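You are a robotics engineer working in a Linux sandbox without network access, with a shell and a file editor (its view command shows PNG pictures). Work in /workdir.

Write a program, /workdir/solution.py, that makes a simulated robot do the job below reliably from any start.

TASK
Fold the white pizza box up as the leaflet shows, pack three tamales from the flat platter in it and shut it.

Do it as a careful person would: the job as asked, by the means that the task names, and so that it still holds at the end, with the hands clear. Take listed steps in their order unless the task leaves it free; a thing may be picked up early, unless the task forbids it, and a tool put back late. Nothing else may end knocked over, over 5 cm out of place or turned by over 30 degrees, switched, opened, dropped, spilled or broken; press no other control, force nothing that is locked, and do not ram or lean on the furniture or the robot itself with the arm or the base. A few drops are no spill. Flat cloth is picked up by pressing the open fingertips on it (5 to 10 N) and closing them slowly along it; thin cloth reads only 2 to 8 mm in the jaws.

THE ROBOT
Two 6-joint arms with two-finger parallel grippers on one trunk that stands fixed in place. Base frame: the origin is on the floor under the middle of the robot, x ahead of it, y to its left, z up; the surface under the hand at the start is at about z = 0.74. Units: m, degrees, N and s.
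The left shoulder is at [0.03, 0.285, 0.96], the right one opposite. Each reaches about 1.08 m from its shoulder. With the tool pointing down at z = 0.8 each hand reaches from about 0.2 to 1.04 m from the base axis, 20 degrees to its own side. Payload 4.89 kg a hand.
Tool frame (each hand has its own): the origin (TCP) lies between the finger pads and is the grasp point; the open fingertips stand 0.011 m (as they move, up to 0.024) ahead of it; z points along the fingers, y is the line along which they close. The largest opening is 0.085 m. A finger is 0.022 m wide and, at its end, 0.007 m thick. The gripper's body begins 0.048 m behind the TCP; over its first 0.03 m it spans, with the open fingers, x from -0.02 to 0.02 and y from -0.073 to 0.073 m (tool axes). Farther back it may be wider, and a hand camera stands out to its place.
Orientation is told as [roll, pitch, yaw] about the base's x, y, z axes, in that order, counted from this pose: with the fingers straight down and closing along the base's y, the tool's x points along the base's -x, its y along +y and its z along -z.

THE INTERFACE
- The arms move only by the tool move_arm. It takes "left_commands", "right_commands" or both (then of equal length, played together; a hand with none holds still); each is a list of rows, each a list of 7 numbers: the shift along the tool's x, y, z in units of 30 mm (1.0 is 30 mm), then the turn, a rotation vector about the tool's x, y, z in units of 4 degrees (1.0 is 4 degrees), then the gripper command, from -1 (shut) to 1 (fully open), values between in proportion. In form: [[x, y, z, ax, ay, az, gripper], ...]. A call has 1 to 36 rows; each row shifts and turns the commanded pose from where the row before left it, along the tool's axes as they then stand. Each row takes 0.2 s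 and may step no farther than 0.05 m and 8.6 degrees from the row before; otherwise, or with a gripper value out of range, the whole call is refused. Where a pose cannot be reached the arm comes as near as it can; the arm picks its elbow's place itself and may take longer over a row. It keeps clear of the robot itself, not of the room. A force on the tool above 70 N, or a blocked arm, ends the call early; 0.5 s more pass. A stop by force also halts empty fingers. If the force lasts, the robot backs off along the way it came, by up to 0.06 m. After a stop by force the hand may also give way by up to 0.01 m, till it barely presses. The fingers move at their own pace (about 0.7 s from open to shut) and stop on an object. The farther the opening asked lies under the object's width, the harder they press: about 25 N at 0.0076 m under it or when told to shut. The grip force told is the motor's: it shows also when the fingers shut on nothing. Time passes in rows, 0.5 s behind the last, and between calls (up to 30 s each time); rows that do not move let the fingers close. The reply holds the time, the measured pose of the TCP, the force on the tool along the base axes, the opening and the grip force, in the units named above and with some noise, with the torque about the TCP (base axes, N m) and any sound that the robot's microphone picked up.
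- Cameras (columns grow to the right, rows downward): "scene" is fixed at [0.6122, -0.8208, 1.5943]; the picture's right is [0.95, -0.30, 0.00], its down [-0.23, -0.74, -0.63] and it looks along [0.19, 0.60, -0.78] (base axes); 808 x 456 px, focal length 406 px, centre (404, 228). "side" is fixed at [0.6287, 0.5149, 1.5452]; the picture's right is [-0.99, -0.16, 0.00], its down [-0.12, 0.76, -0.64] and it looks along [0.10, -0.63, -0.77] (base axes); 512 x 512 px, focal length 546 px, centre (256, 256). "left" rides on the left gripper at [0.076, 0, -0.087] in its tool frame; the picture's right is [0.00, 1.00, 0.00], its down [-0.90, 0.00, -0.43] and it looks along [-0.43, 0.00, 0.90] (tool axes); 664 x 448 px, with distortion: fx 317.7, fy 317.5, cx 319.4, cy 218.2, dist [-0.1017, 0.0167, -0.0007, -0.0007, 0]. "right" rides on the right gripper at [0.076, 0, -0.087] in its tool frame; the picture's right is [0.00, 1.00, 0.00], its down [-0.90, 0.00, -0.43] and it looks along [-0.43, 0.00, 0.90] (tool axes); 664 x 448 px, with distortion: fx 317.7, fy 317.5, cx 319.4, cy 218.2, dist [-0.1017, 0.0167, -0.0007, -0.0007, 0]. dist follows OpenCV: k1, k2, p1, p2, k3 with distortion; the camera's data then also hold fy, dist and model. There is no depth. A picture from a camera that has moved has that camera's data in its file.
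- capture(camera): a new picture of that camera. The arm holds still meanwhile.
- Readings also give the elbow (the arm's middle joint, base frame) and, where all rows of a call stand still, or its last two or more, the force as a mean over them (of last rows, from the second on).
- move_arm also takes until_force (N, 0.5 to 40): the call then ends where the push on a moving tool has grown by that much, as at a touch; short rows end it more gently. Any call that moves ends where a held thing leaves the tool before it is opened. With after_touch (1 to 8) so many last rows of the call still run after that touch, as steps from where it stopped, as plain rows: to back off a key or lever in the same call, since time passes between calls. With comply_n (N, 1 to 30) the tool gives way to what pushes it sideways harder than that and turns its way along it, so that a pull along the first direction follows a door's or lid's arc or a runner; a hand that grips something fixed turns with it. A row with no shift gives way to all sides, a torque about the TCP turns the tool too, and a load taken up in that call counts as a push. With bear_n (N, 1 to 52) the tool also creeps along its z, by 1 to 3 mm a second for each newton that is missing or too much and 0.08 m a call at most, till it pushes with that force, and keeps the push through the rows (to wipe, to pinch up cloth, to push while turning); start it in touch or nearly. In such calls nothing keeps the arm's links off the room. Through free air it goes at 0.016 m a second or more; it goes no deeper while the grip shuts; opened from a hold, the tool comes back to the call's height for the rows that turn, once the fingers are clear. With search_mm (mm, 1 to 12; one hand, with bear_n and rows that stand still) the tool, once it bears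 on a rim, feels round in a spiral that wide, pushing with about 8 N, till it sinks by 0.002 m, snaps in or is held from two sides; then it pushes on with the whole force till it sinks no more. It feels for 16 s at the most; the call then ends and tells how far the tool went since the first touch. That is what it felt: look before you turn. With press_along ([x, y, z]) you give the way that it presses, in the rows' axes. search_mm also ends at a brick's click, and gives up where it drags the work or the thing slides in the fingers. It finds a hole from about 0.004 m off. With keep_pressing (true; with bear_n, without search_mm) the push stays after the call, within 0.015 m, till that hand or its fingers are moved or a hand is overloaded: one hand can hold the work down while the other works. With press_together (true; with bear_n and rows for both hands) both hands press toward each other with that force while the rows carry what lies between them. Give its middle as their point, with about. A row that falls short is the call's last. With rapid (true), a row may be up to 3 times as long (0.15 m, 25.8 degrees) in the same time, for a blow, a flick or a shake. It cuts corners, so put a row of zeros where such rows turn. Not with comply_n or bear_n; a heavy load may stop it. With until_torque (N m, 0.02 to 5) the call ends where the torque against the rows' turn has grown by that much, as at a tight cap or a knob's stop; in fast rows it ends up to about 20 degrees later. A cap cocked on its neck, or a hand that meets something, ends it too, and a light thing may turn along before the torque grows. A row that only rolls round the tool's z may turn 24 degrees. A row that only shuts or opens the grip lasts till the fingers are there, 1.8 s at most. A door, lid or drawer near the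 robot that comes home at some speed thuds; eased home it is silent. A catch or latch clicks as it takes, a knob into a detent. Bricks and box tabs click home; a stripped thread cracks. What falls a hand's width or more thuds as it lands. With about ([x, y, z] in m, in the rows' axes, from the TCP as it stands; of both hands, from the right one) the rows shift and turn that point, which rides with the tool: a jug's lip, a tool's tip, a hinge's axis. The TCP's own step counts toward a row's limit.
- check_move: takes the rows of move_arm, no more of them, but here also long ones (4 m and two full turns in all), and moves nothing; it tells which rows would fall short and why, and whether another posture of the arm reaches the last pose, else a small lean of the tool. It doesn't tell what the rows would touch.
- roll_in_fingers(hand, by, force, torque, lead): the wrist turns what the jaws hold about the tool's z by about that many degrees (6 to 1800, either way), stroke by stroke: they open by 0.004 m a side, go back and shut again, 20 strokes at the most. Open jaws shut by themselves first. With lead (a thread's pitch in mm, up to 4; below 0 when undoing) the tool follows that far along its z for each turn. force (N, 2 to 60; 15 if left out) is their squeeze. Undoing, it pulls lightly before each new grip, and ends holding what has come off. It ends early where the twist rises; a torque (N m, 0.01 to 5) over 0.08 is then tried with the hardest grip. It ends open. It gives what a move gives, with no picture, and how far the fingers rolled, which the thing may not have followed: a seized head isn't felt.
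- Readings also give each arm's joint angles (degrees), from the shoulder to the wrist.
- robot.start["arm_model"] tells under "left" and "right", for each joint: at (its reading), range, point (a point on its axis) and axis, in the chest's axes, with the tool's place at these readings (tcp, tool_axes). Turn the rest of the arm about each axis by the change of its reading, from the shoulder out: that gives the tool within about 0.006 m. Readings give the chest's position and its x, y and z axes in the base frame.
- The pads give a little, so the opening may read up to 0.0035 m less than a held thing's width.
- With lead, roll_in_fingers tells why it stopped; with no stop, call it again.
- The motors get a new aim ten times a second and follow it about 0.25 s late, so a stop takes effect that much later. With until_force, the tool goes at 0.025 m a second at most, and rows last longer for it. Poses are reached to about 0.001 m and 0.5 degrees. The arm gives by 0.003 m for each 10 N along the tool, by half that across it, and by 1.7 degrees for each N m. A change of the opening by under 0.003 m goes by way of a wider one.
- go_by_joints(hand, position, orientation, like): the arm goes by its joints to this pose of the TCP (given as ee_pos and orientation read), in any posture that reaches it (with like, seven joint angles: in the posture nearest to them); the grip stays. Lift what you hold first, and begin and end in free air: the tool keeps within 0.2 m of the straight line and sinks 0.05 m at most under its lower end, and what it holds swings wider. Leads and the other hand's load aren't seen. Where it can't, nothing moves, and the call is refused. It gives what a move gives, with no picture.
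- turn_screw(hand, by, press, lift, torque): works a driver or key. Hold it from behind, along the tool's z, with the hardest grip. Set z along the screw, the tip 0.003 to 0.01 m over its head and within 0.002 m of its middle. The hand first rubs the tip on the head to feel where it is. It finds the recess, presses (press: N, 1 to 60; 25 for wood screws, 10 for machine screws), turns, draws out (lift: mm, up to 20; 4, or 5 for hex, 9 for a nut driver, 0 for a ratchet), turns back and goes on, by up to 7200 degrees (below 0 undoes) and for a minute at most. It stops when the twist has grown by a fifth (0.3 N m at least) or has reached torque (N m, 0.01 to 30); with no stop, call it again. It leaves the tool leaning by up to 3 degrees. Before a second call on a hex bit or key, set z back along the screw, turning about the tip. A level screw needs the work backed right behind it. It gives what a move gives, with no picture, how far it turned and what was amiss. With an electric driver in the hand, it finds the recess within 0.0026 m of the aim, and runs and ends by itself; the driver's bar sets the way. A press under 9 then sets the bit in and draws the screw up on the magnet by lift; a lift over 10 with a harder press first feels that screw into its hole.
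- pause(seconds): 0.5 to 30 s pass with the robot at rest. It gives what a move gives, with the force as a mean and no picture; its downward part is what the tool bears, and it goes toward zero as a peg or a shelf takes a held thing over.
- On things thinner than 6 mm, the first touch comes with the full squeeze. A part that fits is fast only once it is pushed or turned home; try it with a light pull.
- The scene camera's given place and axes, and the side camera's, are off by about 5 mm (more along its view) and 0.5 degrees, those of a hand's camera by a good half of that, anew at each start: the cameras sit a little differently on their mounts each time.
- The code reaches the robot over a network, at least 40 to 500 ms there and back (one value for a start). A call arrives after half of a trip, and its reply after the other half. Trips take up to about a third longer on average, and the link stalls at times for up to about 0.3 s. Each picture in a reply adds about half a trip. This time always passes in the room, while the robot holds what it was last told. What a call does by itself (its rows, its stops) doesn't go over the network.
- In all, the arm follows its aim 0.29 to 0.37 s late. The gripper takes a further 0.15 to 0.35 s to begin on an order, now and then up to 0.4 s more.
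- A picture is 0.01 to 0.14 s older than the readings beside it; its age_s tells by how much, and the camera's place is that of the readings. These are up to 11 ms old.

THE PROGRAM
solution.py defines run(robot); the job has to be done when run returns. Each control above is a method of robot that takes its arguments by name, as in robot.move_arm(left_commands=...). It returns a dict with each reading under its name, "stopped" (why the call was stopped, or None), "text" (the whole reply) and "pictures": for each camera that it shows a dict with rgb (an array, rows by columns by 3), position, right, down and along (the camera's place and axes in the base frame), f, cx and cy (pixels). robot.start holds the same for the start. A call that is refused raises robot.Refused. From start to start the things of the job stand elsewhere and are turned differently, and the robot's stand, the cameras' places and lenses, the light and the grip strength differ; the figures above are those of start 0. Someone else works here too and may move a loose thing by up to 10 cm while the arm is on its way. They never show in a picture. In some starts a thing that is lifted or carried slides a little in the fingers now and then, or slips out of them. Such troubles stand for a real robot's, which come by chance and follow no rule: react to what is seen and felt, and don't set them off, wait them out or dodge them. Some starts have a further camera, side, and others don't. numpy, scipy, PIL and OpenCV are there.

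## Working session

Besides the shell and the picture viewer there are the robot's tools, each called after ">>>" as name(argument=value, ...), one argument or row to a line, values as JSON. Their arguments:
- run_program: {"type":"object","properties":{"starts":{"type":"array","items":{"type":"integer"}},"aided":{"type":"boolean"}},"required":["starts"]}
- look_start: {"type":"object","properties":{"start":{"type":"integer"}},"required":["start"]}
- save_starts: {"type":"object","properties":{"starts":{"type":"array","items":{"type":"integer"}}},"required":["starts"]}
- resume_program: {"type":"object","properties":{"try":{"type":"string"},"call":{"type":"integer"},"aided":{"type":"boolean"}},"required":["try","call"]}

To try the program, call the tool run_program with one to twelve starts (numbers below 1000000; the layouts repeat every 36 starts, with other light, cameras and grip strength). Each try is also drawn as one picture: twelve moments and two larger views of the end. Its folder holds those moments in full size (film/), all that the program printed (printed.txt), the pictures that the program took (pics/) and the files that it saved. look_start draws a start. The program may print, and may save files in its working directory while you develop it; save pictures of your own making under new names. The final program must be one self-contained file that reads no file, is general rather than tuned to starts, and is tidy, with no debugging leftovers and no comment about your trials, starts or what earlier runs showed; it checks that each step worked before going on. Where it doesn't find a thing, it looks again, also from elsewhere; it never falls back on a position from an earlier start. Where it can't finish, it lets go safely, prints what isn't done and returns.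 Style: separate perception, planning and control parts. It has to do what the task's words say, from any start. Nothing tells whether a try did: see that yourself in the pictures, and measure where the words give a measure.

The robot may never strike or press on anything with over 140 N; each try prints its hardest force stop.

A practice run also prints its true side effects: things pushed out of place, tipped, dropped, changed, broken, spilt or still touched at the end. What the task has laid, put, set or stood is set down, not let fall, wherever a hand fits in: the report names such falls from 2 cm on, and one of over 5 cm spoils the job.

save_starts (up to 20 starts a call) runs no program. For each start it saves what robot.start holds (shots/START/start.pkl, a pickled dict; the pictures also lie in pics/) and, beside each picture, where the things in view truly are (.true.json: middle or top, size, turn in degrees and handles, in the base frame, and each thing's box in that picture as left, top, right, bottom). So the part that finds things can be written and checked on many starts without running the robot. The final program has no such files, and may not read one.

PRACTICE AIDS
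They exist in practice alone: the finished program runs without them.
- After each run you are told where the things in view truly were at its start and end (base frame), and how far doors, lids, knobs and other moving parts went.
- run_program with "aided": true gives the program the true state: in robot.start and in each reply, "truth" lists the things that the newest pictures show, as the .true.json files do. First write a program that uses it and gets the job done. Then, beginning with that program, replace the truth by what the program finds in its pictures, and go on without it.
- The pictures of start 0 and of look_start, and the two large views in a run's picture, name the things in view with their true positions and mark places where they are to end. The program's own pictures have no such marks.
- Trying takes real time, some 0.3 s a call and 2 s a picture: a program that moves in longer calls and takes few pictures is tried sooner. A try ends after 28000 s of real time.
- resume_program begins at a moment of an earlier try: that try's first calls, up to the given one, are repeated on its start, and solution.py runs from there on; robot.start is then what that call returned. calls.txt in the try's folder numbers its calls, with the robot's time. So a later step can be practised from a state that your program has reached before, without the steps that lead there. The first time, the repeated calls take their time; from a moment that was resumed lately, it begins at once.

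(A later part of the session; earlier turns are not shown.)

View /tmp/endm.png

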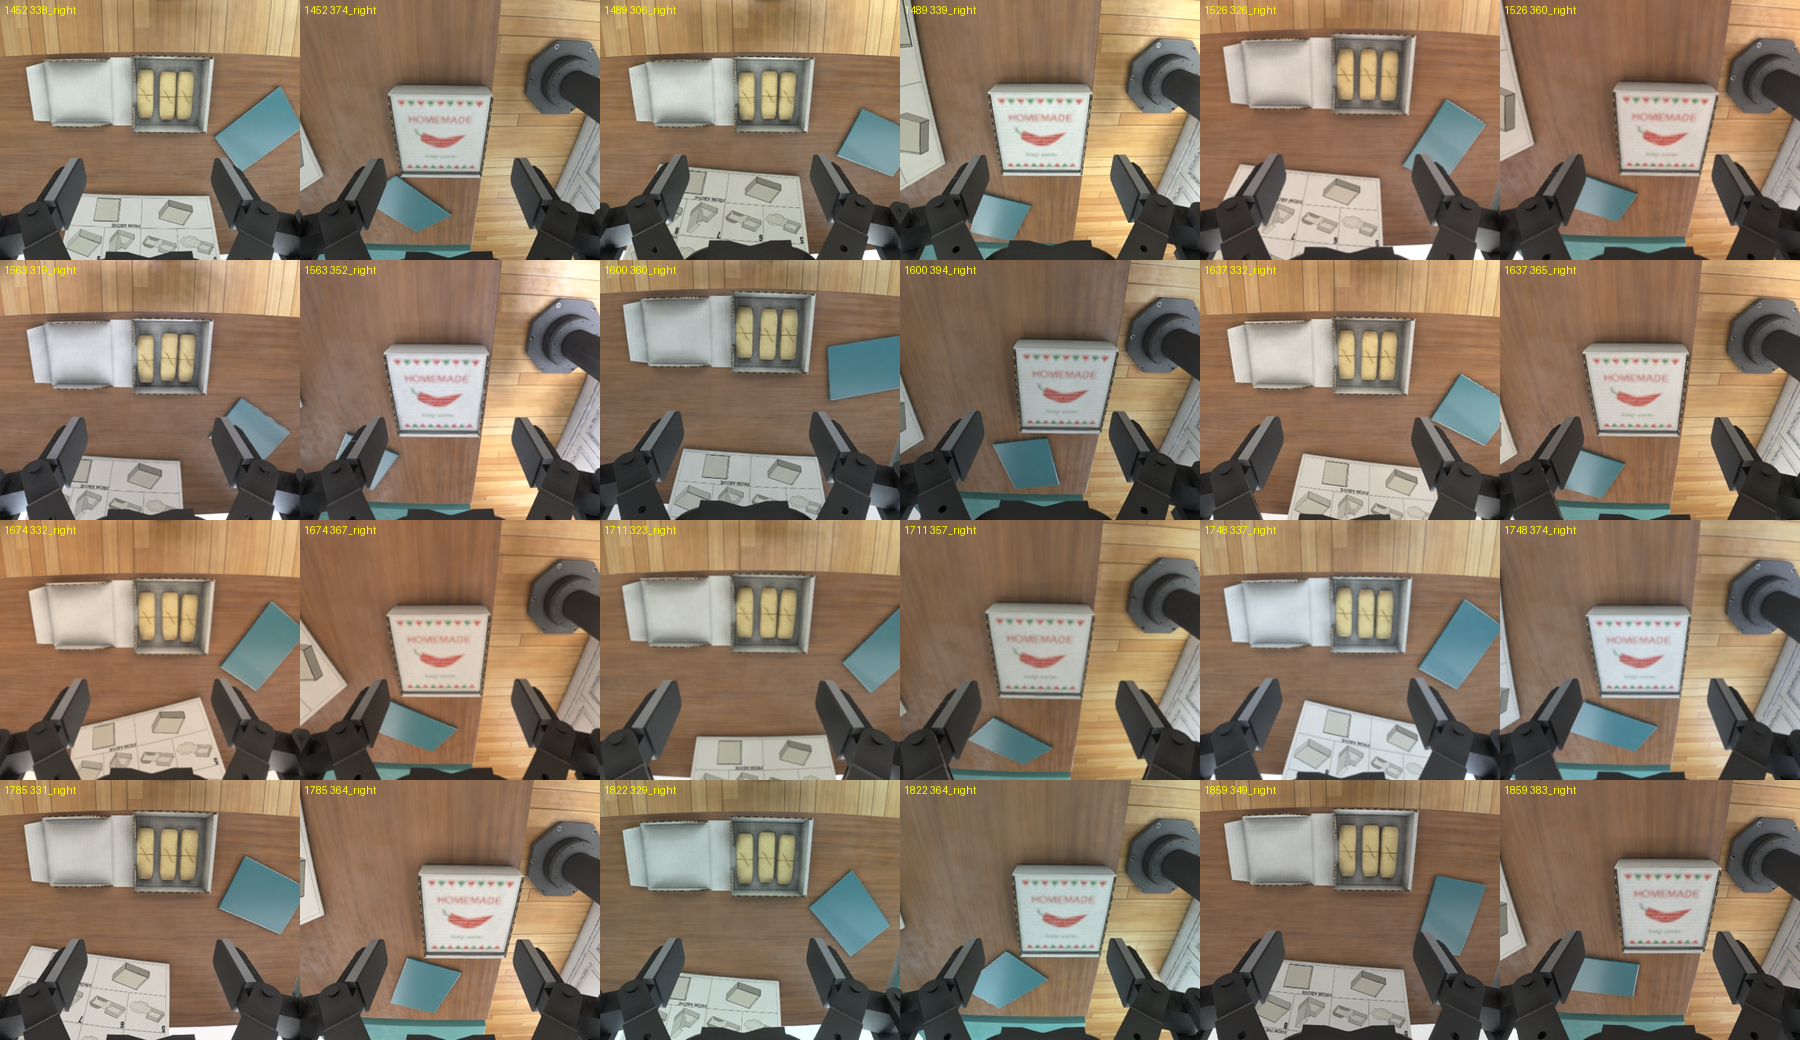

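```bash
cd /workdir && cmp solution.py old/solution_039.py && echo same && wc -l solution.py && ls runs | tail -5
```

```text
same
1504 solution.py
039_start1711
039_start1748
039_start1785
039_start1822
039_start1859
```

>>> run_program(
  starts=[1896,1933,1970,2007,2044,2081,2118,2155,2192,2229,2266,2303],
  aided=false,
)

```text
start 1896: the program ran to its end; ended at 676 s after 333 calls; force stops 0; side effects: none; picture: runs/040_start1896/film.png
truly, at the start (base frame, m): white pizza box middle [0.724, -0.243, 0.741], turned 168.0 degrees; tamale middle [0.947, 0.201, 0.759], turned 128.0 degrees; white pizza box inside top [0.723, -0.245, 0.743], turned 168.0 degrees; tamale middle [0.824, 0.115, 0.759], turned 129.0 degrees; tamale middle [0.886, 0.158, 0.759], turned 123.0 degrees; white pizza box right back ear middle [0.588, -0.334, 0.741], turned to 0.0 degrees (shut 90.0, open 0.0); white pizza box right side middle [0.613, -0.219, 0.741], turned to 0.0 degrees (shut 90.0, open 0.0); white pizza box right lid wing middle [0.573, -0.451, 0.741], turned to 0.0 degrees (shut 90.0, open 0.0); white pizza box back wall middle [0.699, -0.359, 0.741], turned to -0.0 degrees (shut 90.0, open 0.0); white pizza box right front ear middle [0.638, -0.104, 0.741], turned to -0.0 degrees (shut 90.0, open 0.0); white pizza box lid middle [0.675, -0.469, 0.741], turned to 0.0 degrees (shut 90.0, open 0.0); white pizza box front wall middle [0.749, -0.128, 0.741], turned to -0.0 degrees (shut 90.0, open 0.0); white pizza box left back ear middle [0.809, -0.382, 0.741], turned to 0.0 degrees (shut 90.0, open 0.0); white pizza box wall top middle [0.755, -0.098, 0.741], turned to -0.0 degrees (shut 90.0, open 0.0); white pizza box left side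 middle [0.834, -0.267, 0.741], turned to 0.0 degrees (shut 90.0, open 0.0); white pizza box lid flap middle [0.652, -0.575, 0.741], turned to 0.0 degrees (shut 90.0, open 0.0)
truly, at the end (base frame, m): white pizza box middle [0.669, -0.088, 0.741], turned 180.0 degrees; tamale middle [0.671, -0.043, 0.754], turned 180.0 degrees; white pizza box inside top [0.669, -0.09, 0.743], turned 180.0 degrees; tamale middle [0.67, -0.091, 0.754], turned 180.0 degrees; tamale middle [0.668, -0.147, 0.754], turned 180.0 degrees; white pizza box wall top middle [0.67, 0.001, 0.794], turned to 91.0 degrees (shut 90.0, open 0.0); white pizza box back wall middle [0.669, -0.181, 0.768], turned to 87.8 degrees (shut 90.0, open 0.0); white pizza box right back ear middle [0.612, -0.176, 0.768], turned to 89.5 degrees (shut 90.0, open 0.0); white pizza box left back ear middle [0.726, -0.177, 0.768], turned to 89.5 degrees (shut 90.0, open 0.0); white pizza box front wall middle [0.67, 0.004, 0.768], turned to 89.5 degrees (shut 90.0, open 0.0); white pizza box inner wall middle [0.67, -0.003, 0.768], turned to 88.3 degrees (shut 90.0, open 0.0); white pizza box right front ear middle [0.613, 0.001, 0.768], turned to 89.6 degrees (shut 90.0, open 0.0); white pizza box lid flap middle [0.67, -0.008, 0.766], turned to 85.4 degrees (shut 90.0, open 0.0); white pizza box left front ear middle [0.727, 0.0, 0.768], turned to 89.6 degrees (shut 90.0, open 0.0); white pizza box lid middle [0.669, -0.095, 0.791], turned to 94.4 degrees (shut 90.0, open 0.0); white pizza box right lid wing middle [0.588, -0.092, 0.77], turned to 92.1 degrees (shut 90.0, open 0.0)
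truly, parts that move: white pizza box right back ear turns from 90 (shut) to 0 (open) degrees: 0 at the start, -64.8 to 159.7 on the way, 89.5 at the end; white pizza box right side turns from 90 (shut) to 0 (open) degrees: 0 at the start, 0 to 156.8 on the way, 90 at the end; white pizza box right lid wing turns from 90 (shut) to 0 (open) degrees: 0 at the start, 0 to 163.9 on the way, 92.1 at the end; white pizza box back wall turns from 90 (shut) to 0 (open) degrees: -0 at the start, -0.5 to 90.5 on the way, 87.8 at the end; white pizza box right front ear turns from 90 (shut) to 0 (open) degrees: -0 at the start, -64.9 to 158.8 on the way, 89.6 at the end; white pizza box lid turns from 90 (shut) to 0 (open) degrees: 0 at the start, -1.5 to 94.4 on the way, 94.4 at the end; white pizza box front wall turns from 90 (shut) to 0 (open) degrees: -0 at the start, -0 to 90 on the way, 89.5 at the end; white pizza box left back ear turns from 90 (shut) to 0 (open) degrees: 0 at the start, -28.3 to 159.2 on the way, 89.5 at the end
The box is folded, packed and shut.

start 1933: the program ran to its end; ended at 652 s after 310 calls; force stops 0; side effects: none; picture: runs/040_start1933/film.png
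truly, at the start (base frame, m): white pizza box middle [0.713, -0.234, 0.741], turned 147.0 degrees; tamale middle [0.76, 0.198, 0.759], turned 113.0 degrees; white pizza box inside top [0.712, -0.236, 0.743], turned 147.0 degrees; tamale middle [0.692, 0.167, 0.759], turned 119.0 degrees; tamale middle [0.828, 0.229, 0.759], turned 118.0 degrees; white pizza box left back ear middle [0.744, -0.394, 0.741], turned to 0.0 degrees (shut 90.0, open 0.0); flat platter middle [0.76, 0.198, 0.744], turned 115.0 degrees; white pizza box back wall middle [0.649, -0.333, 0.741], turned to -0.0 degrees (shut 90.0, open 0.0); white pizza box left lid wing middle [0.672, -0.487, 0.741], turned to 0.0 degrees (shut 90.0, open 0.0); white pizza box lid middle [0.587, -0.428, 0.741], turned to 0.0 degrees (shut 90.0, open 0.0); white pizza box left side middle [0.808, -0.296, 0.741], turned to -0.0 degrees (shut 90.0, open 0.0); white pizza box right back ear middle [0.554, -0.272, 0.741], turned to 0.0 degrees (shut 90.0, open 0.0); white pizza box right lid wing middle [0.499, -0.376, 0.741], turned to 0.0 degrees (shut 90.0, open 0.0); white pizza box lid flap middle [0.529, -0.519, 0.741], turned to 0.0 degrees (shut 90.0, open 0.0); white pizza box right side middle [0.618, -0.173, 0.741], turned to 0.0 degrees (shut 90.0, open 0.0); white pizza box left front ear middle [0.872, -0.197, 0.741], turned to -0.0 degrees (shut 90.0, open 0.0)
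truly, at the end (base frame, m): white pizza box middle [0.672, -0.086, 0.741], turned 179.0 degrees; tamale middle [0.674, -0.039, 0.754], turned 178.0 degrees; white pizza box inside top [0.672, -0.087, 0.743], turned 179.0 degrees; tamale middle [0.672, -0.087, 0.754], turned 177.0 degrees; tamale middle [0.672, -0.145, 0.754], turned 179.0 degrees; white pizza box wall top middle [0.674, 0.003, 0.795], turned to 88.9 degrees (shut 90.0, open 0.0); white pizza box back wall middle [0.67, -0.178, 0.768], turned to 87.7 degrees (shut 90.0, open 0.0); white pizza box right back ear middle [0.613, -0.173, 0.768], turned to 89.5 degrees (shut 90.0, open 0.0); white pizza box front wall middle [0.674, 0.006, 0.768], turned to 89.5 degrees (shut 90.0, open 0.0); white pizza box left back ear middle [0.727, -0.175, 0.768], turned to 89.6 degrees (shut 90.0, open 0.0); white pizza box inner wall middle [0.674, -0.001, 0.768], turned to 90.3 degrees (shut 90.0, open 0.0); white pizza box right front ear middle [0.617, 0.004, 0.768], turned to 89.6 degrees (shut 90.0, open 0.0); white pizza box lid flap middle [0.674, -0.005, 0.767], turned to 85.6 degrees (shut 90.0, open 0.0); white pizza box left front ear middle [0.731, 0.002, 0.768], turned to 89.6 degrees (shut 90.0, open 0.0); flat platter middle [0.76, 0.198, 0.744], turned 115.0 degrees; white pizza box lid middle [0.672, -0.093, 0.792], turned to 94.2 degrees (shut 90.0, open 0.0)
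truly, parts that move: white pizza box left back ear turns from 90 (shut) to 0 (open) degrees: 0 at the start, -27.9 to 158.6 on the way, 89.6 at the end; white pizza box back wall turns from 90 (shut) to 0 (open) degrees: -0 at the start, -0.9 to 90.5 on the way, 87.7 at the end; white pizza box left lid wing turns from 90 (shut) to 0 (open) degrees: 0 at the start, 0 to 159.4 on the way, 92.9 at the end; white pizza box lid turns from 90 (shut) to 0 (open) degrees: 0 at the start, -1.5 to 94.2 on the way, 94.2 at the end; white pizza box left side turns from 90 (shut) to 0 (open) degrees: -0 at the start, -0 to 146.9 on the way, 89.6 at the end; white pizza box right back ear turns from 90 (shut) to 0 (open) degrees: 0 at the start, -57.8 to 160.5 on the way, 89.5 at the end; white pizza box right lid wing turns from 90 (shut) to 0 (open) degrees: 0 at the start, 0 to 159.8 on the way, 92 at the end; white pizza box lid flap turns from 90 (shut) to 0 (open) degrees: 0 at the start, 0 to 106.7 on the way, 85.6 at the end
The box is folded, packed and shut.

start 1970: the program ran to its end; ended at 680 s after 321 calls; force stops 0; side effects: none; picture: runs/040_start1970/film.png
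truly, at the start (base frame, m): white pizza box middle [0.794, -0.102, 0.741], turned -174.0 degrees; tamale middle [0.952, 0.258, 0.759], turned 119.0 degrees; white pizza box inside top [0.794, -0.104, 0.743], turned -174.0 degrees; tamale middle [0.888, 0.219, 0.759], turned 125.0 degrees; tamale middle [1.016, 0.296, 0.759], turned 124.0 degrees; white pizza box right side middle [0.681, -0.114, 0.741], turned to -0.0 degrees (shut 90.0, open 0.0); white pizza box right back ear middle [0.694, -0.231, 0.741], turned to 0.0 degrees (shut 90.0, open 0.0); white pizza box right front ear middle [0.67, 0.003, 0.741], turned to -0.0 degrees (shut 90.0, open 0.0); white pizza box back wall middle [0.806, -0.22, 0.741], turned to -0.0 degrees (shut 90.0, open 0.0); white pizza box right lid wing middle [0.716, -0.346, 0.741], turned to 0.0 degrees (shut 90.0, open 0.0); white pizza box front wall middle [0.782, 0.016, 0.741], turned to -0.0 degrees (shut 90.0, open 0.0); white pizza box wall top middle [0.779, 0.045, 0.741], turned to -0.0 degrees (shut 90.0, open 0.0); white pizza box inner wall middle [0.776, 0.075, 0.741], turned to -0.0 degrees (shut 90.0, open 0.0); white pizza box lid middle [0.818, -0.332, 0.741], turned to 0.0 degrees (shut 90.0, open 0.0); white pizza box left side middle [0.907, -0.091, 0.741], turned to 0.0 degrees (shut 90.0, open 0.0); white pizza box left back ear middle [0.918, -0.208, 0.741], turned to 0.0 degrees (shut 90.0, open 0.0)
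truly, at the end (base frame, m): white pizza box middle [0.767, -0.087, 0.741], turned 180.0 degrees; tamale middle [0.769, -0.039, 0.754], turned 180.0 degrees; white pizza box inside top [0.767, -0.088, 0.743], turned 180.0 degrees; tamale middle [0.77, -0.089, 0.754], turned 178.0 degrees; tamale middle [0.764, -0.145, 0.754], turned -180.0 degrees; white pizza box right back ear middle [0.709, -0.175, 0.768], turned to 89.5 degrees (shut 90.0, open 0.0); white pizza box wall top middle [0.768, 0.002, 0.794], turned to 91.7 degrees (shut 90.0, open 0.0); white pizza box back wall middle [0.767, -0.179, 0.768], turned to 87.7 degrees (shut 90.0, open 0.0); white pizza box front wall middle [0.768, 0.005, 0.768], turned to 89.5 degrees (shut 90.0, open 0.0); white pizza box inner wall middle [0.768, -0.002, 0.768], turned to 87.5 degrees (shut 90.0, open 0.0); white pizza box lid flap middle [0.768, -0.007, 0.766], turned to 85.5 degrees (shut 90.0, open 0.0); white pizza box lid middle [0.767, -0.094, 0.791], turned to 94.3 degrees (shut 90.0, open 0.0); white pizza box left back ear middle [0.824, -0.176, 0.768], turned to 89.5 degrees (shut 90.0, open 0.0); white pizza box right lid wing middle [0.686, -0.09, 0.771], turned to 91.8 degrees (shut 90.0, open 0.0); white pizza box right side middle [0.681, -0.086, 0.768], turned to 89.8 degrees (shut 90.0, open 0.0); white pizza box left front ear middle [0.826, 0.001, 0.768], turned to 89.6 degrees (shut 90.0, open 0.0)
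truly, parts that move: white pizza box right side turns from 90 (shut) to 0 (open) degrees: -0 at the start, -0 to 154.5 on the way, 89.8 at the end; white pizza box right back ear turns from 90 (shut) to 0 (open) degrees: 0 at the start, -57.4 to 159 on the way, 89.5 at the end; white pizza box right front ear turns from 90 (shut) to 0 (open) degrees: -0 at the start, -57.4 to 157.7 on the way, 89.6 at the end; white pizza box back wall turns from 90 (shut) to 0 (open) degrees: -0 at the start, -1.1 to 90.5 on the way, 87.7 at the end; white pizza box right lid wing turns from 90 (shut) to 0 (open) degrees: 0 at the start, 0 to 162.7 on the way, 91.8 at the end; white pizza box front wall turns from 90 (shut) to 0 (open) degrees: -0 at the start, -0 to 90 on the way, 89.5 at the end; white pizza box wall top turns from 90 (shut) to 0 (open) degrees: -0 at the start, -0 to 96.9 on the way, 91.7 at the end; white pizza box inner wall turns from 90 (shut) to 0 (open) degrees: -0 at the start, -1.6 to 109.1 on the way, 87.5 at the end
The box is folded, packed and shut.

start 2007: the program ran to its end; ended at 760 s after 326 calls; force stops 0; side effects: none; picture: runs/040_start2007/film.png
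truly, at the start (base frame, m): white pizza box middle [0.771, -0.14, 0.741], turned -180.0 degrees; tamale middle [0.808, 0.215, 0.759], turned 32.0 degrees; white pizza box inside top [0.771, -0.142, 0.743], turned -180.0 degrees; tamale middle [0.767, 0.277, 0.759], turned 38.0 degrees; tamale middle [0.85, 0.152, 0.759], turned 37.0 degrees; white pizza box right back ear middle [0.659, -0.258, 0.741], turned to 0.0 degrees (shut 90.0, open 0.0); white pizza box right side middle [0.658, -0.141, 0.741], turned to 0.0 degrees (shut 90.0, open 0.0); white pizza box back wall middle [0.772, -0.258, 0.741], turned to -0.0 degrees (shut 90.0, open 0.0); white pizza box right lid wing middle [0.67, -0.376, 0.741], turned to 0.0 degrees (shut 90.0, open 0.0); white pizza box right front ear middle [0.657, -0.023, 0.741], turned to -0.0 degrees (shut 90.0, open 0.0); white pizza box lid middle [0.772, -0.371, 0.741], turned to 0.0 degrees (shut 90.0, open 0.0); white pizza box front wall middle [0.77, -0.022, 0.741], turned to -0.0 degrees (shut 90.0, open 0.0); white pizza box left back ear middle [0.885, -0.257, 0.741], turned to 0.0 degrees (shut 90.0, open 0.0); white pizza box left side middle [0.884, -0.139, 0.741], turned to 0.0 degrees (shut 90.0, open 0.0); white pizza box wall top middle [0.77, 0.008, 0.741], turned to -0.0 degrees (shut 90.0, open 0.0); flat platter middle [0.808, 0.215, 0.744], turned 34.0 degrees
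truly, at the end (base frame, m): white pizza box middle [0.716, -0.089, 0.741], turned 179.0 degrees; tamale middle [0.722, -0.049, 0.754], turned -1.0 degrees; white pizza box inside top [0.716, -0.091, 0.743], turned 179.0 degrees; tamale middle [0.722, -0.1, 0.754], turned -1.0 degrees; tamale middle [0.718, -0.148, 0.754], turned -1.0 degrees; white pizza box wall top middle [0.717, 0.0, 0.795], turned to 88.9 degrees (shut 90.0, open 0.0); white pizza box right back ear middle [0.658, -0.177, 0.768], turned to 89.5 degrees (shut 90.0, open 0.0); white pizza box back wall middle [0.715, -0.181, 0.768], turned to 87.7 degrees (shut 90.0, open 0.0); white pizza box right front ear middle [0.66, 0.0, 0.768], turned to 89.6 degrees (shut 90.0, open 0.0); white pizza box front wall middle [0.717, 0.003, 0.768], turned to 89.5 degrees (shut 90.0, open 0.0); white pizza box left back ear middle [0.772, -0.178, 0.768], turned to 89.6 degrees (shut 90.0, open 0.0); white pizza box inner wall middle [0.717, -0.004, 0.769], turned to 90.3 degrees (shut 90.0, open 0.0); white pizza box lid middle [0.716, -0.096, 0.792], turned to 94.1 degrees (shut 90.0, open 0.0); white pizza box lid flap middle [0.717, -0.009, 0.767], turned to 85.7 degrees (shut 90.0, open 0.0); white pizza box left front ear middle [0.775, -0.001, 0.768], turned to 89.6 degrees (shut 90.0, open 0.0); white pizza box right lid wing middle [0.635, -0.092, 0.771], turned to 91.8 degrees (shut 90.0, open 0.0)
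truly, parts that move: white pizza box right back ear turns from 90 (shut) to 0 (open) degrees: 0 at the start, -50.3 to 160.2 on the way, 89.5 at the end; white pizza box right side turns from 90 (shut) to 0 (open) degrees: 0 at the start, 0 to 152.5 on the way, 89.6 at the end; white pizza box back wall turns from 90 (shut) to 0 (open) degrees: -0 at the start, -0.9 to 90.5 on the way, 87.7 at the end; white pizza box right lid wing turns from 90 (shut) to 0 (open) degrees: 0 at the start, 0 to 161.8 on the way, 91.8 at the end; white pizza box right front ear turns from 90 (shut) to 0 (open) degrees: -0 at the start, -50.4 to 157.7 on the way, 89.6 at the end; white pizza box lid turns from 90 (shut) to 0 (open) degrees: 0 at the start, -1.3 to 94.1 on the way, 94.1 at the end; white pizza box front wall turns from 90 (shut) to 0 (open) degrees: -0 at the start, -0 to 90 on the way, 89.5 at the end; white pizza box left back ear turns from 90 (shut) to 0 (open) degrees: 0 at the start, -29.4 to 157 on the way, 89.6 at the end
The box is folded, packed and shut.

start 2044: the program ran to its end; ended at 699 s after 310 calls; force stops 0; side effects: none; picture: runs/040_start2044/film.png
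truly, at the start (base frame, m): white pizza box middle [0.775, -0.2, 0.741], turned 172.0 degrees; tamale middle [0.703, 0.108, 0.759], turned -18.0 degrees; white pizza box inside top [0.775, -0.201, 0.743], turned 172.0 degrees; tamale middle [0.757, 0.248, 0.759], turned -17.0 degrees; tamale middle [0.73, 0.178, 0.759], turned -23.0 degrees; white pizza box right side middle [0.663, -0.183, 0.741], turned to 0.0 degrees (shut 90.0, open 0.0); white pizza box right back ear middle [0.646, -0.3, 0.741], turned to 0.0 degrees (shut 90.0, open 0.0); flat platter middle [0.73, 0.178, 0.744], turned -21.0 degrees; white pizza box right front ear middle [0.68, -0.067, 0.741], turned to -0.0 degrees (shut 90.0, open 0.0); white pizza box back wall middle [0.758, -0.317, 0.741], turned to -0.0 degrees (shut 90.0, open 0.0); white pizza box right lid wing middle [0.639, -0.417, 0.741], turned to 0.0 degrees (shut 90.0, open 0.0); white pizza box front wall middle [0.792, -0.083, 0.741], turned to -0.0 degrees (shut 90.0, open 0.0); white pizza box lid middle [0.742, -0.429, 0.741], turned to 0.0 degrees (shut 90.0, open 0.0); white pizza box wall top middle [0.797, -0.053, 0.741], turned to -0.0 degrees (shut 90.0, open 0.0); white pizza box inner wall middle [0.801, -0.024, 0.741], turned to -0.0 degrees (shut 90.0, open 0.0); white pizza box left side middle [0.887, -0.216, 0.741], turned to 0.0 degrees (shut 90.0, open 0.0)
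truly, at the end (base frame, m): white pizza box middle [0.671, -0.099, 0.741], turned 180.0 degrees; tamale middle [0.677, -0.054, 0.754], turned -1.0 degrees; white pizza box inside top [0.671, -0.101, 0.743], turned 180.0 degrees; tamale middle [0.676, -0.102, 0.754], turned 0.0 degrees; tamale middle [0.674, -0.159, 0.754], turned 0.0 degrees; white pizza box wall top middle [0.672, -0.011, 0.795], turned to 88.9 degrees (shut 90.0, open 0.0); white pizza box back wall middle [0.671, -0.192, 0.768], turned to 87.8 degrees (shut 90.0, open 0.0); white pizza box right back ear middle [0.614, -0.187, 0.768], turned to 89.5 degrees (shut 90.0, open 0.0); white pizza box left back ear middle [0.728, -0.188, 0.768], turned to 89.6 degrees (shut 90.0, open 0.0); flat platter middle [0.73, 0.178, 0.744], turned -21.0 degrees; white pizza box lid middle [0.671, -0.106, 0.791], turned to 94.2 degrees (shut 90.0, open 0.0); white pizza box front wall middle [0.672, -0.007, 0.768], turned to 89.5 degrees (shut 90.0, open 0.0); white pizza box inner wall middle [0.672, -0.014, 0.768], turned to 90.3 degrees (shut 90.0, open 0.0); white pizza box right front ear middle [0.615, -0.01, 0.768], turned to 89.6 degrees (shut 90.0, open 0.0); white pizza box lid flap middle [0.672, -0.019, 0.766], turned to 85.6 degrees (shut 90.0, open 0.0); white pizza box left front ear middle [0.729, -0.011, 0.768], turned to 89.6 degrees (shut 90.0, open 0.0)
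truly, parts that move: white pizza box right side turns from 90 (shut) to 0 (open) degrees: 0 at the start, 0 to 154.8 on the way, 89.9 at the end; white pizza box right back ear turns from 90 (shut) to 0 (open) degrees: 0 at the start, -58.2 to 160.7 on the way, 89.5 at the end; white pizza box right front ear turns from 90 (shut) to 0 (open) degrees: -0 at the start, -58.2 to 157.9 on the way, 89.6 at the end; white pizza box back wall turns from 90 (shut) to 0 (open) degrees: -0 at the start, -0.9 to 90.5 on the way, 87.8 at the end; white pizza box right lid wing turns from 90 (shut) to 0 (open) degrees: 0 at the start, 0 to 161.2 on the way, 92.1 at the end; white pizza box front wall turns from 90 (shut) to 0 (open) degrees: -0 at the start, -0 to 89.9 on the way, 89.5 at the end; white pizza box lid turns from 90 (shut) to 0 (open) degrees: 0 at the start, -1.3 to 94.2 on the way, 94.2 at the end; white pizza box wall top turns from 90 (shut) to 0 (open) degrees: -0 at the start, -0 to 97.3 on the way, 88.9 at the end
The box is folded, packed and shut.

start 2081: the program ran to its end; ended at 667 s after 323 calls; force stops 1, the hardest at 70 N; side effects: none; picture: runs/040_start2081/film.png
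truly, at the start (base frame, m): white pizza box middle [0.753, -0.199, 0.741], turned 0.0 degrees; tamale middle [0.956, 0.241, 0.759], turned 88.0 degrees; white pizza box inside top [0.753, -0.197, 0.743], turned 0.0 degrees; tamale middle [0.881, 0.248, 0.759], turned 83.0 degrees; tamale middle [0.806, 0.256, 0.759], turned 89.0 degrees; white pizza box left side middle [0.64, -0.199, 0.741], turned to -0.0 degrees (shut 90.0, open 0.0); white pizza box left front ear middle [0.64, -0.316, 0.741], turned to -0.0 degrees (shut 90.0, open 0.0); white pizza box left back ear middle [0.641, -0.081, 0.741], turned to 0.0 degrees (shut 90.0, open 0.0); white pizza box lid flap middle [0.755, 0.141, 0.741], turned to 0.0 degrees (shut 90.0, open 0.0); white pizza box front wall middle [0.753, -0.317, 0.741], turned to -0.0 degrees (shut 90.0, open 0.0); white pizza box wall top middle [0.753, -0.347, 0.741], turned to -0.0 degrees (shut 90.0, open 0.0); flat platter middle [0.881, 0.248, 0.744], turned 85.0 degrees; white pizza box back wall middle [0.754, -0.081, 0.741], turned to -0.0 degrees (shut 90.0, open 0.0); white pizza box inner wall middle [0.753, -0.377, 0.741], turned to -0.0 degrees (shut 90.0, open 0.0); white pizza box left lid wing middle [0.652, 0.036, 0.741], turned to 0.0 degrees (shut 90.0, open 0.0); white pizza box lid middle [0.754, 0.032, 0.741], turned to 0.0 degrees (shut 90.0, open 0.0)
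truly, at the end (base frame, m): white pizza box middle [0.712, -0.234, 0.741], turned 0.0 degrees; tamale middle [0.71, -0.284, 0.754], turned 179.0 degrees; white pizza box inside top [0.712, -0.232, 0.743], turned 0.0 degrees; tamale middle [0.712, -0.231, 0.754], turned 179.0 degrees; tamale middle [0.713, -0.175, 0.754], turned -180.0 degrees; white pizza box wall top middle [0.712, -0.323, 0.795], turned to 82.0 degrees (shut 90.0, open 0.0); white pizza box left front ear middle [0.655, -0.323, 0.768], turned to 89.6 degrees (shut 90.0, open 0.0); white pizza box inner wall middle [0.712, -0.319, 0.769], turned to 97.1 degrees (shut 90.0, open 0.0); white pizza box front wall middle [0.712, -0.326, 0.768], turned to 89.5 degrees (shut 90.0, open 0.0); white pizza box lid flap middle [0.712, -0.314, 0.768], turned to 86.0 degrees (shut 90.0, open 0.0); white pizza box lid middle [0.712, -0.227, 0.792], turned to 93.8 degrees (shut 90.0, open 0.0); white pizza box right front ear middle [0.769, -0.323, 0.768], turned to 89.6 degrees (shut 90.0, open 0.0); white pizza box left lid wing middle [0.631, -0.23, 0.771], turned to 92.2 degrees (shut 90.0, open 0.0); white pizza box left side middle [0.625, -0.234, 0.768], turned to 89.5 degrees (shut 90.0, open 0.0); white pizza box right lid wing middle [0.793, -0.23, 0.771], turned to 94.0 degrees (shut 90.0, open 0.0); white pizza box right side middle [0.799, -0.234, 0.768], turned to 89.5 degrees (shut 90.0, open 0.0)
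truly, parts that move: white pizza box left side turns from 90 (shut) to 0 (open) degrees: -0 at the start, -0 to 153.3 on the way, 89.5 at the end; white pizza box left front ear turns from 90 (shut) to 0 (open) degrees: -0 at the start, -53.2 to 158.1 on the way, 89.6 at the end; white pizza box left back ear turns from 90 (shut) to 0 (open) degrees: 0 at the start, -53.1 to 159.9 on the way, 89.7 at the end; white pizza box lid flap turns from 90 (shut) to 0 (open) degrees: 0 at the start, 0 to 103.6 on the way, 86 at the end; white pizza box front wall turns from 90 (shut) to 0 (open) degrees: -0 at the start, -0 to 90 on the way, 89.5 at the end; white pizza box wall top turns from 90 (shut) to 0 (open) degrees: -0 at the start, -0 to 96.8 on the way, 82 at the end; white pizza box back wall turns from 90 (shut) to 0 (open) degrees: -0 at the start, -2.1 to 90.5 on the way, 87.7 at the end; white pizza box inner wall turns from 90 (shut) to 0 (open) degrees: -0 at the start, -1.6 to 109.9 on the way, 97.1 at the end
The box is folded, packed and shut.

start 2118: the program ran to its end; ended at 727 s after 328 calls; force stops 0; side effects: none; picture: runs/040_start2118/film.png
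truly, at the start (base frame, m): white pizza box middle [0.836, -0.236, 0.741], turned 176.0 degrees; tamale middle [0.847, 0.149, 0.759], turned -42.0 degrees; white pizza box inside top [0.835, -0.238, 0.743], turned 176.0 degrees; tamale middle [0.799, 0.092, 0.759], turned -37.0 degrees; tamale middle [0.895, 0.207, 0.759], turned -36.0 degrees; white pizza box right back ear middle [0.715, -0.345, 0.741], turned to 0.0 degrees (shut 90.0, open 0.0); white pizza box right lid wing middle [0.717, -0.463, 0.741], turned to 0.0 degrees (shut 90.0, open 0.0); white pizza box right side middle [0.723, -0.228, 0.741], turned to 0.0 degrees (shut 90.0, open 0.0); white pizza box back wall middle [0.827, -0.354, 0.741], turned to -0.0 degrees (shut 90.0, open 0.0); white pizza box lid middle [0.82, -0.467, 0.741], turned to 0.0 degrees (shut 90.0, open 0.0); white pizza box right front ear middle [0.731, -0.111, 0.741], turned to -0.0 degrees (shut 90.0, open 0.0); white pizza box lid flap middle [0.812, -0.575, 0.741], turned to 0.0 degrees (shut 90.0, open 0.0); white pizza box left back ear middle [0.94, -0.361, 0.741], turned to 0.0 degrees (shut 90.0, open 0.0); white pizza box left lid wing middle [0.922, -0.477, 0.741], turned to 0.0 degrees (shut 90.0, open 0.0); white pizza box front wall middle [0.844, -0.118, 0.741], turned to -0.0 degrees (shut 90.0, open 0.0); flat platter middle [0.847, 0.149, 0.744], turned -40.0 degrees
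truly, at the end (base frame, m): white pizza box middle [0.668, -0.093, 0.741], turned 180.0 degrees; tamale middle [0.673, -0.047, 0.754], turned 0.0 degrees; white pizza box inside top [0.668, -0.094, 0.743], turned 180.0 degrees; tamale middle [0.672, -0.091, 0.754], turned 1.0 degrees; tamale middle [0.672, -0.15, 0.754], turned 1.0 degrees; white pizza box wall top middle [0.668, -0.004, 0.794], turned to 91.1 degrees (shut 90.0, open 0.0); white pizza box back wall middle [0.667, -0.185, 0.768], turned to 87.7 degrees (shut 90.0, open 0.0); white pizza box right back ear middle [0.61, -0.181, 0.768], turned to 89.5 degrees (shut 90.0, open 0.0); white pizza box left back ear middle [0.725, -0.181, 0.768], turned to 89.5 degrees (shut 90.0, open 0.0); white pizza box front wall middle [0.668, -0.001, 0.768], turned to 89.5 degrees (shut 90.0, open 0.0); white pizza box inner wall middle [0.668, -0.008, 0.768], turned to 88.1 degrees (shut 90.0, open 0.0); white pizza box lid flap middle [0.668, -0.012, 0.77], turned to 86.6 degrees (shut 90.0, open 0.0); white pizza box right front ear middle [0.611, -0.004, 0.768], turned to 89.6 degrees (shut 90.0, open 0.0); white pizza box lid middle [0.668, -0.1, 0.793], turned to 93.2 degrees (shut 90.0, open 0.0); white pizza box left front ear middle [0.726, -0.005, 0.768], turned to 89.6 degrees (shut 90.0, open 0.0); white pizza box right lid wing middle [0.587, -0.096, 0.772], turned to 92.3 degrees (shut 90.0, open 0.0)
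truly, parts that move: white pizza box right back ear turns from 90 (shut) to 0 (open) degrees: 0 at the start, -60.4 to 159.8 on the way, 89.5 at the end; white pizza box right lid wing turns from 90 (shut) to 0 (open) degrees: 0 at the start, 0 to 163.4 on the way, 92.3 at the end; white pizza box right side turns from 90 (shut) to 0 (open) degrees: 0 at the start, 0 to 155.4 on the way, 90.4 at the end; white pizza box back wall turns from 90 (shut) to 0 (open) degrees: -0 at the start, -0.9 to 90.5 on the way, 87.7 at the end; white pizza box lid turns from 90 (shut) to 0 (open) degrees: 0 at the start, -1.4 to 93.2 on the way, 93.2 at the end; white pizza box right front ear turns from 90 (shut) to 0 (open) degrees: -0 at the start, -60.4 to 161.1 on the way, 89.6 at the end; white pizza box lid flap turns from 90 (shut) to 0 (open) degrees: 0 at the start, 0 to 108 on the way, 86.6 at the end; white pizza box left back ear turns from 90 (shut) to 0 (open) degrees: 0 at the start, -25.1 to 157.5 on the way, 89.5 at the end
The box is folded, packed and shut.

start 2155: the program ran to its end; ended at 697 s after 324 calls; force stops 0; side effects: none; picture: runs/040_start2155/film.png
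truly, at the start (base frame, m): white pizza box middle [0.736, -0.179, 0.741], turned -170.0 degrees; tamale middle [0.851, 0.2, 0.759], turned -164.0 degrees; white pizza box inside top [0.736, -0.181, 0.743], turned -170.0 degrees; tamale middle [0.828, 0.272, 0.759], turned -159.0 degrees; tamale middle [0.875, 0.129, 0.759], turned -158.0 degrees; white pizza box right side middle [0.624, -0.2, 0.741], turned to 0.0 degrees (shut 90.0, open 0.0); white pizza box right back ear middle [0.646, -0.315, 0.741], turned to 0.0 degrees (shut 90.0, open 0.0); white pizza box back wall middle [0.757, -0.296, 0.741], turned to -0.0 degrees (shut 90.0, open 0.0); white pizza box right front ear middle [0.603, -0.084, 0.741], turned to -0.0 degrees (shut 90.0, open 0.0); white pizza box front wall middle [0.714, -0.063, 0.741], turned to -0.0 degrees (shut 90.0, open 0.0); white pizza box wall top middle [0.709, -0.034, 0.741], turned to -0.0 degrees (shut 90.0, open 0.0); white pizza box right lid wing middle [0.677, -0.429, 0.741], turned to 0.0 degrees (shut 90.0, open 0.0); white pizza box left side middle [0.847, -0.159, 0.741], turned to 0.0 degrees (shut 90.0, open 0.0); white pizza box lid middle [0.778, -0.407, 0.741], turned to 0.0 degrees (shut 90.0, open 0.0); white pizza box inner wall middle [0.703, -0.005, 0.741], turned to -0.0 degrees (shut 90.0, open 0.0); white pizza box left back ear middle [0.868, -0.274, 0.741], turned to 0.0 degrees (shut 90.0, open 0.0)
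truly, at the end (base frame, m): white pizza box middle [0.669, -0.093, 0.741], turned 180.0 degrees; tamale middle [0.672, -0.046, 0.754], turned 180.0 degrees; white pizza box inside top [0.669, -0.094, 0.743], turned 180.0 degrees; white pizza box wall top middle [0.669, -0.004, 0.795], turned to 87.9 degrees (shut 90.0, open 0.0); white pizza box back wall middle [0.668, -0.185, 0.768], turned to 87.7 degrees (shut 90.0, open 0.0); white pizza box right back ear middle [0.611, -0.181, 0.768], turned to 89.6 degrees (shut 90.0, open 0.0); white pizza box left back ear middle [0.726, -0.181, 0.768], turned to 89.6 degrees (shut 90.0, open 0.0); white pizza box front wall middle [0.669, -0.001, 0.768], turned to 89.5 degrees (shut 90.0, open 0.0); white pizza box inner wall middle [0.669, -0.008, 0.769], turned to 91.3 degrees (shut 90.0, open 0.0); white pizza box right front ear middle [0.612, -0.004, 0.768], turned to 89.6 degrees (shut 90.0, open 0.0); white pizza box lid flap middle [0.669, -0.012, 0.767], turned to 85.7 degrees (shut 90.0, open 0.0); white pizza box lid middle [0.669, -0.1, 0.792], turned to 94.0 degrees (shut 90.0, open 0.0); white pizza box left front ear middle [0.727, -0.005, 0.768], turned to 89.6 degrees (shut 90.0, open 0.0); white pizza box right lid wing middle [0.587, -0.096, 0.771], turned to 92.2 degrees (shut 90.0, open 0.0); white pizza box left lid wing middle [0.75, -0.097, 0.771], turned to 92.8 degrees (shut 90.0, open 0.0); white pizza box right side middle [0.582, -0.092, 0.768], turned to 89.6 degrees (shut 90.0, open 0.0)
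truly, parts that move: white pizza box right side turns from 90 (shut) to 0 (open) degrees: 0 at the start, 0 to 151.6 on the way, 89.6 at the end; white pizza box right back ear turns from 90 (shut) to 0 (open) degrees: 0 at the start, -47.1 to 156.1 on the way, 89.6 at the end; white pizza box back wall turns from 90 (shut) to 0 (open) degrees: -0 at the start, -1 to 90.5 on the way, 87.7 at the end; white pizza box right front ear turns from 90 (shut) to 0 (open) degrees: -0 at the start, -47.1 to 157.7 on the way, 89.6 at the end; white pizza box front wall turns from 90 (shut) to 0 (open) degrees: -0 at the start, -0 to 90 on the way, 89.5 at the end; white pizza box wall top turns from 90 (shut) to 0 (open) degrees: -0 at the start, -0 to 96.7 on the way, 87.9 at the end; white pizza box right lid wing turns from 90 (shut) to 0 (open) degrees: 0 at the start, 0 to 163.8 on the way, 92.2 at the end; white pizza box left side turns from 90 (shut) to 0 (open) degrees: 0 at the start, 0 to 147.6 on the way, 89.6 at the end
The box is folded, packed and shut.

start 2192: the program ran to its end; ended at 652 s after 326 calls; force stops 0; side effects: none; picture: runs/040_start2192/film.png
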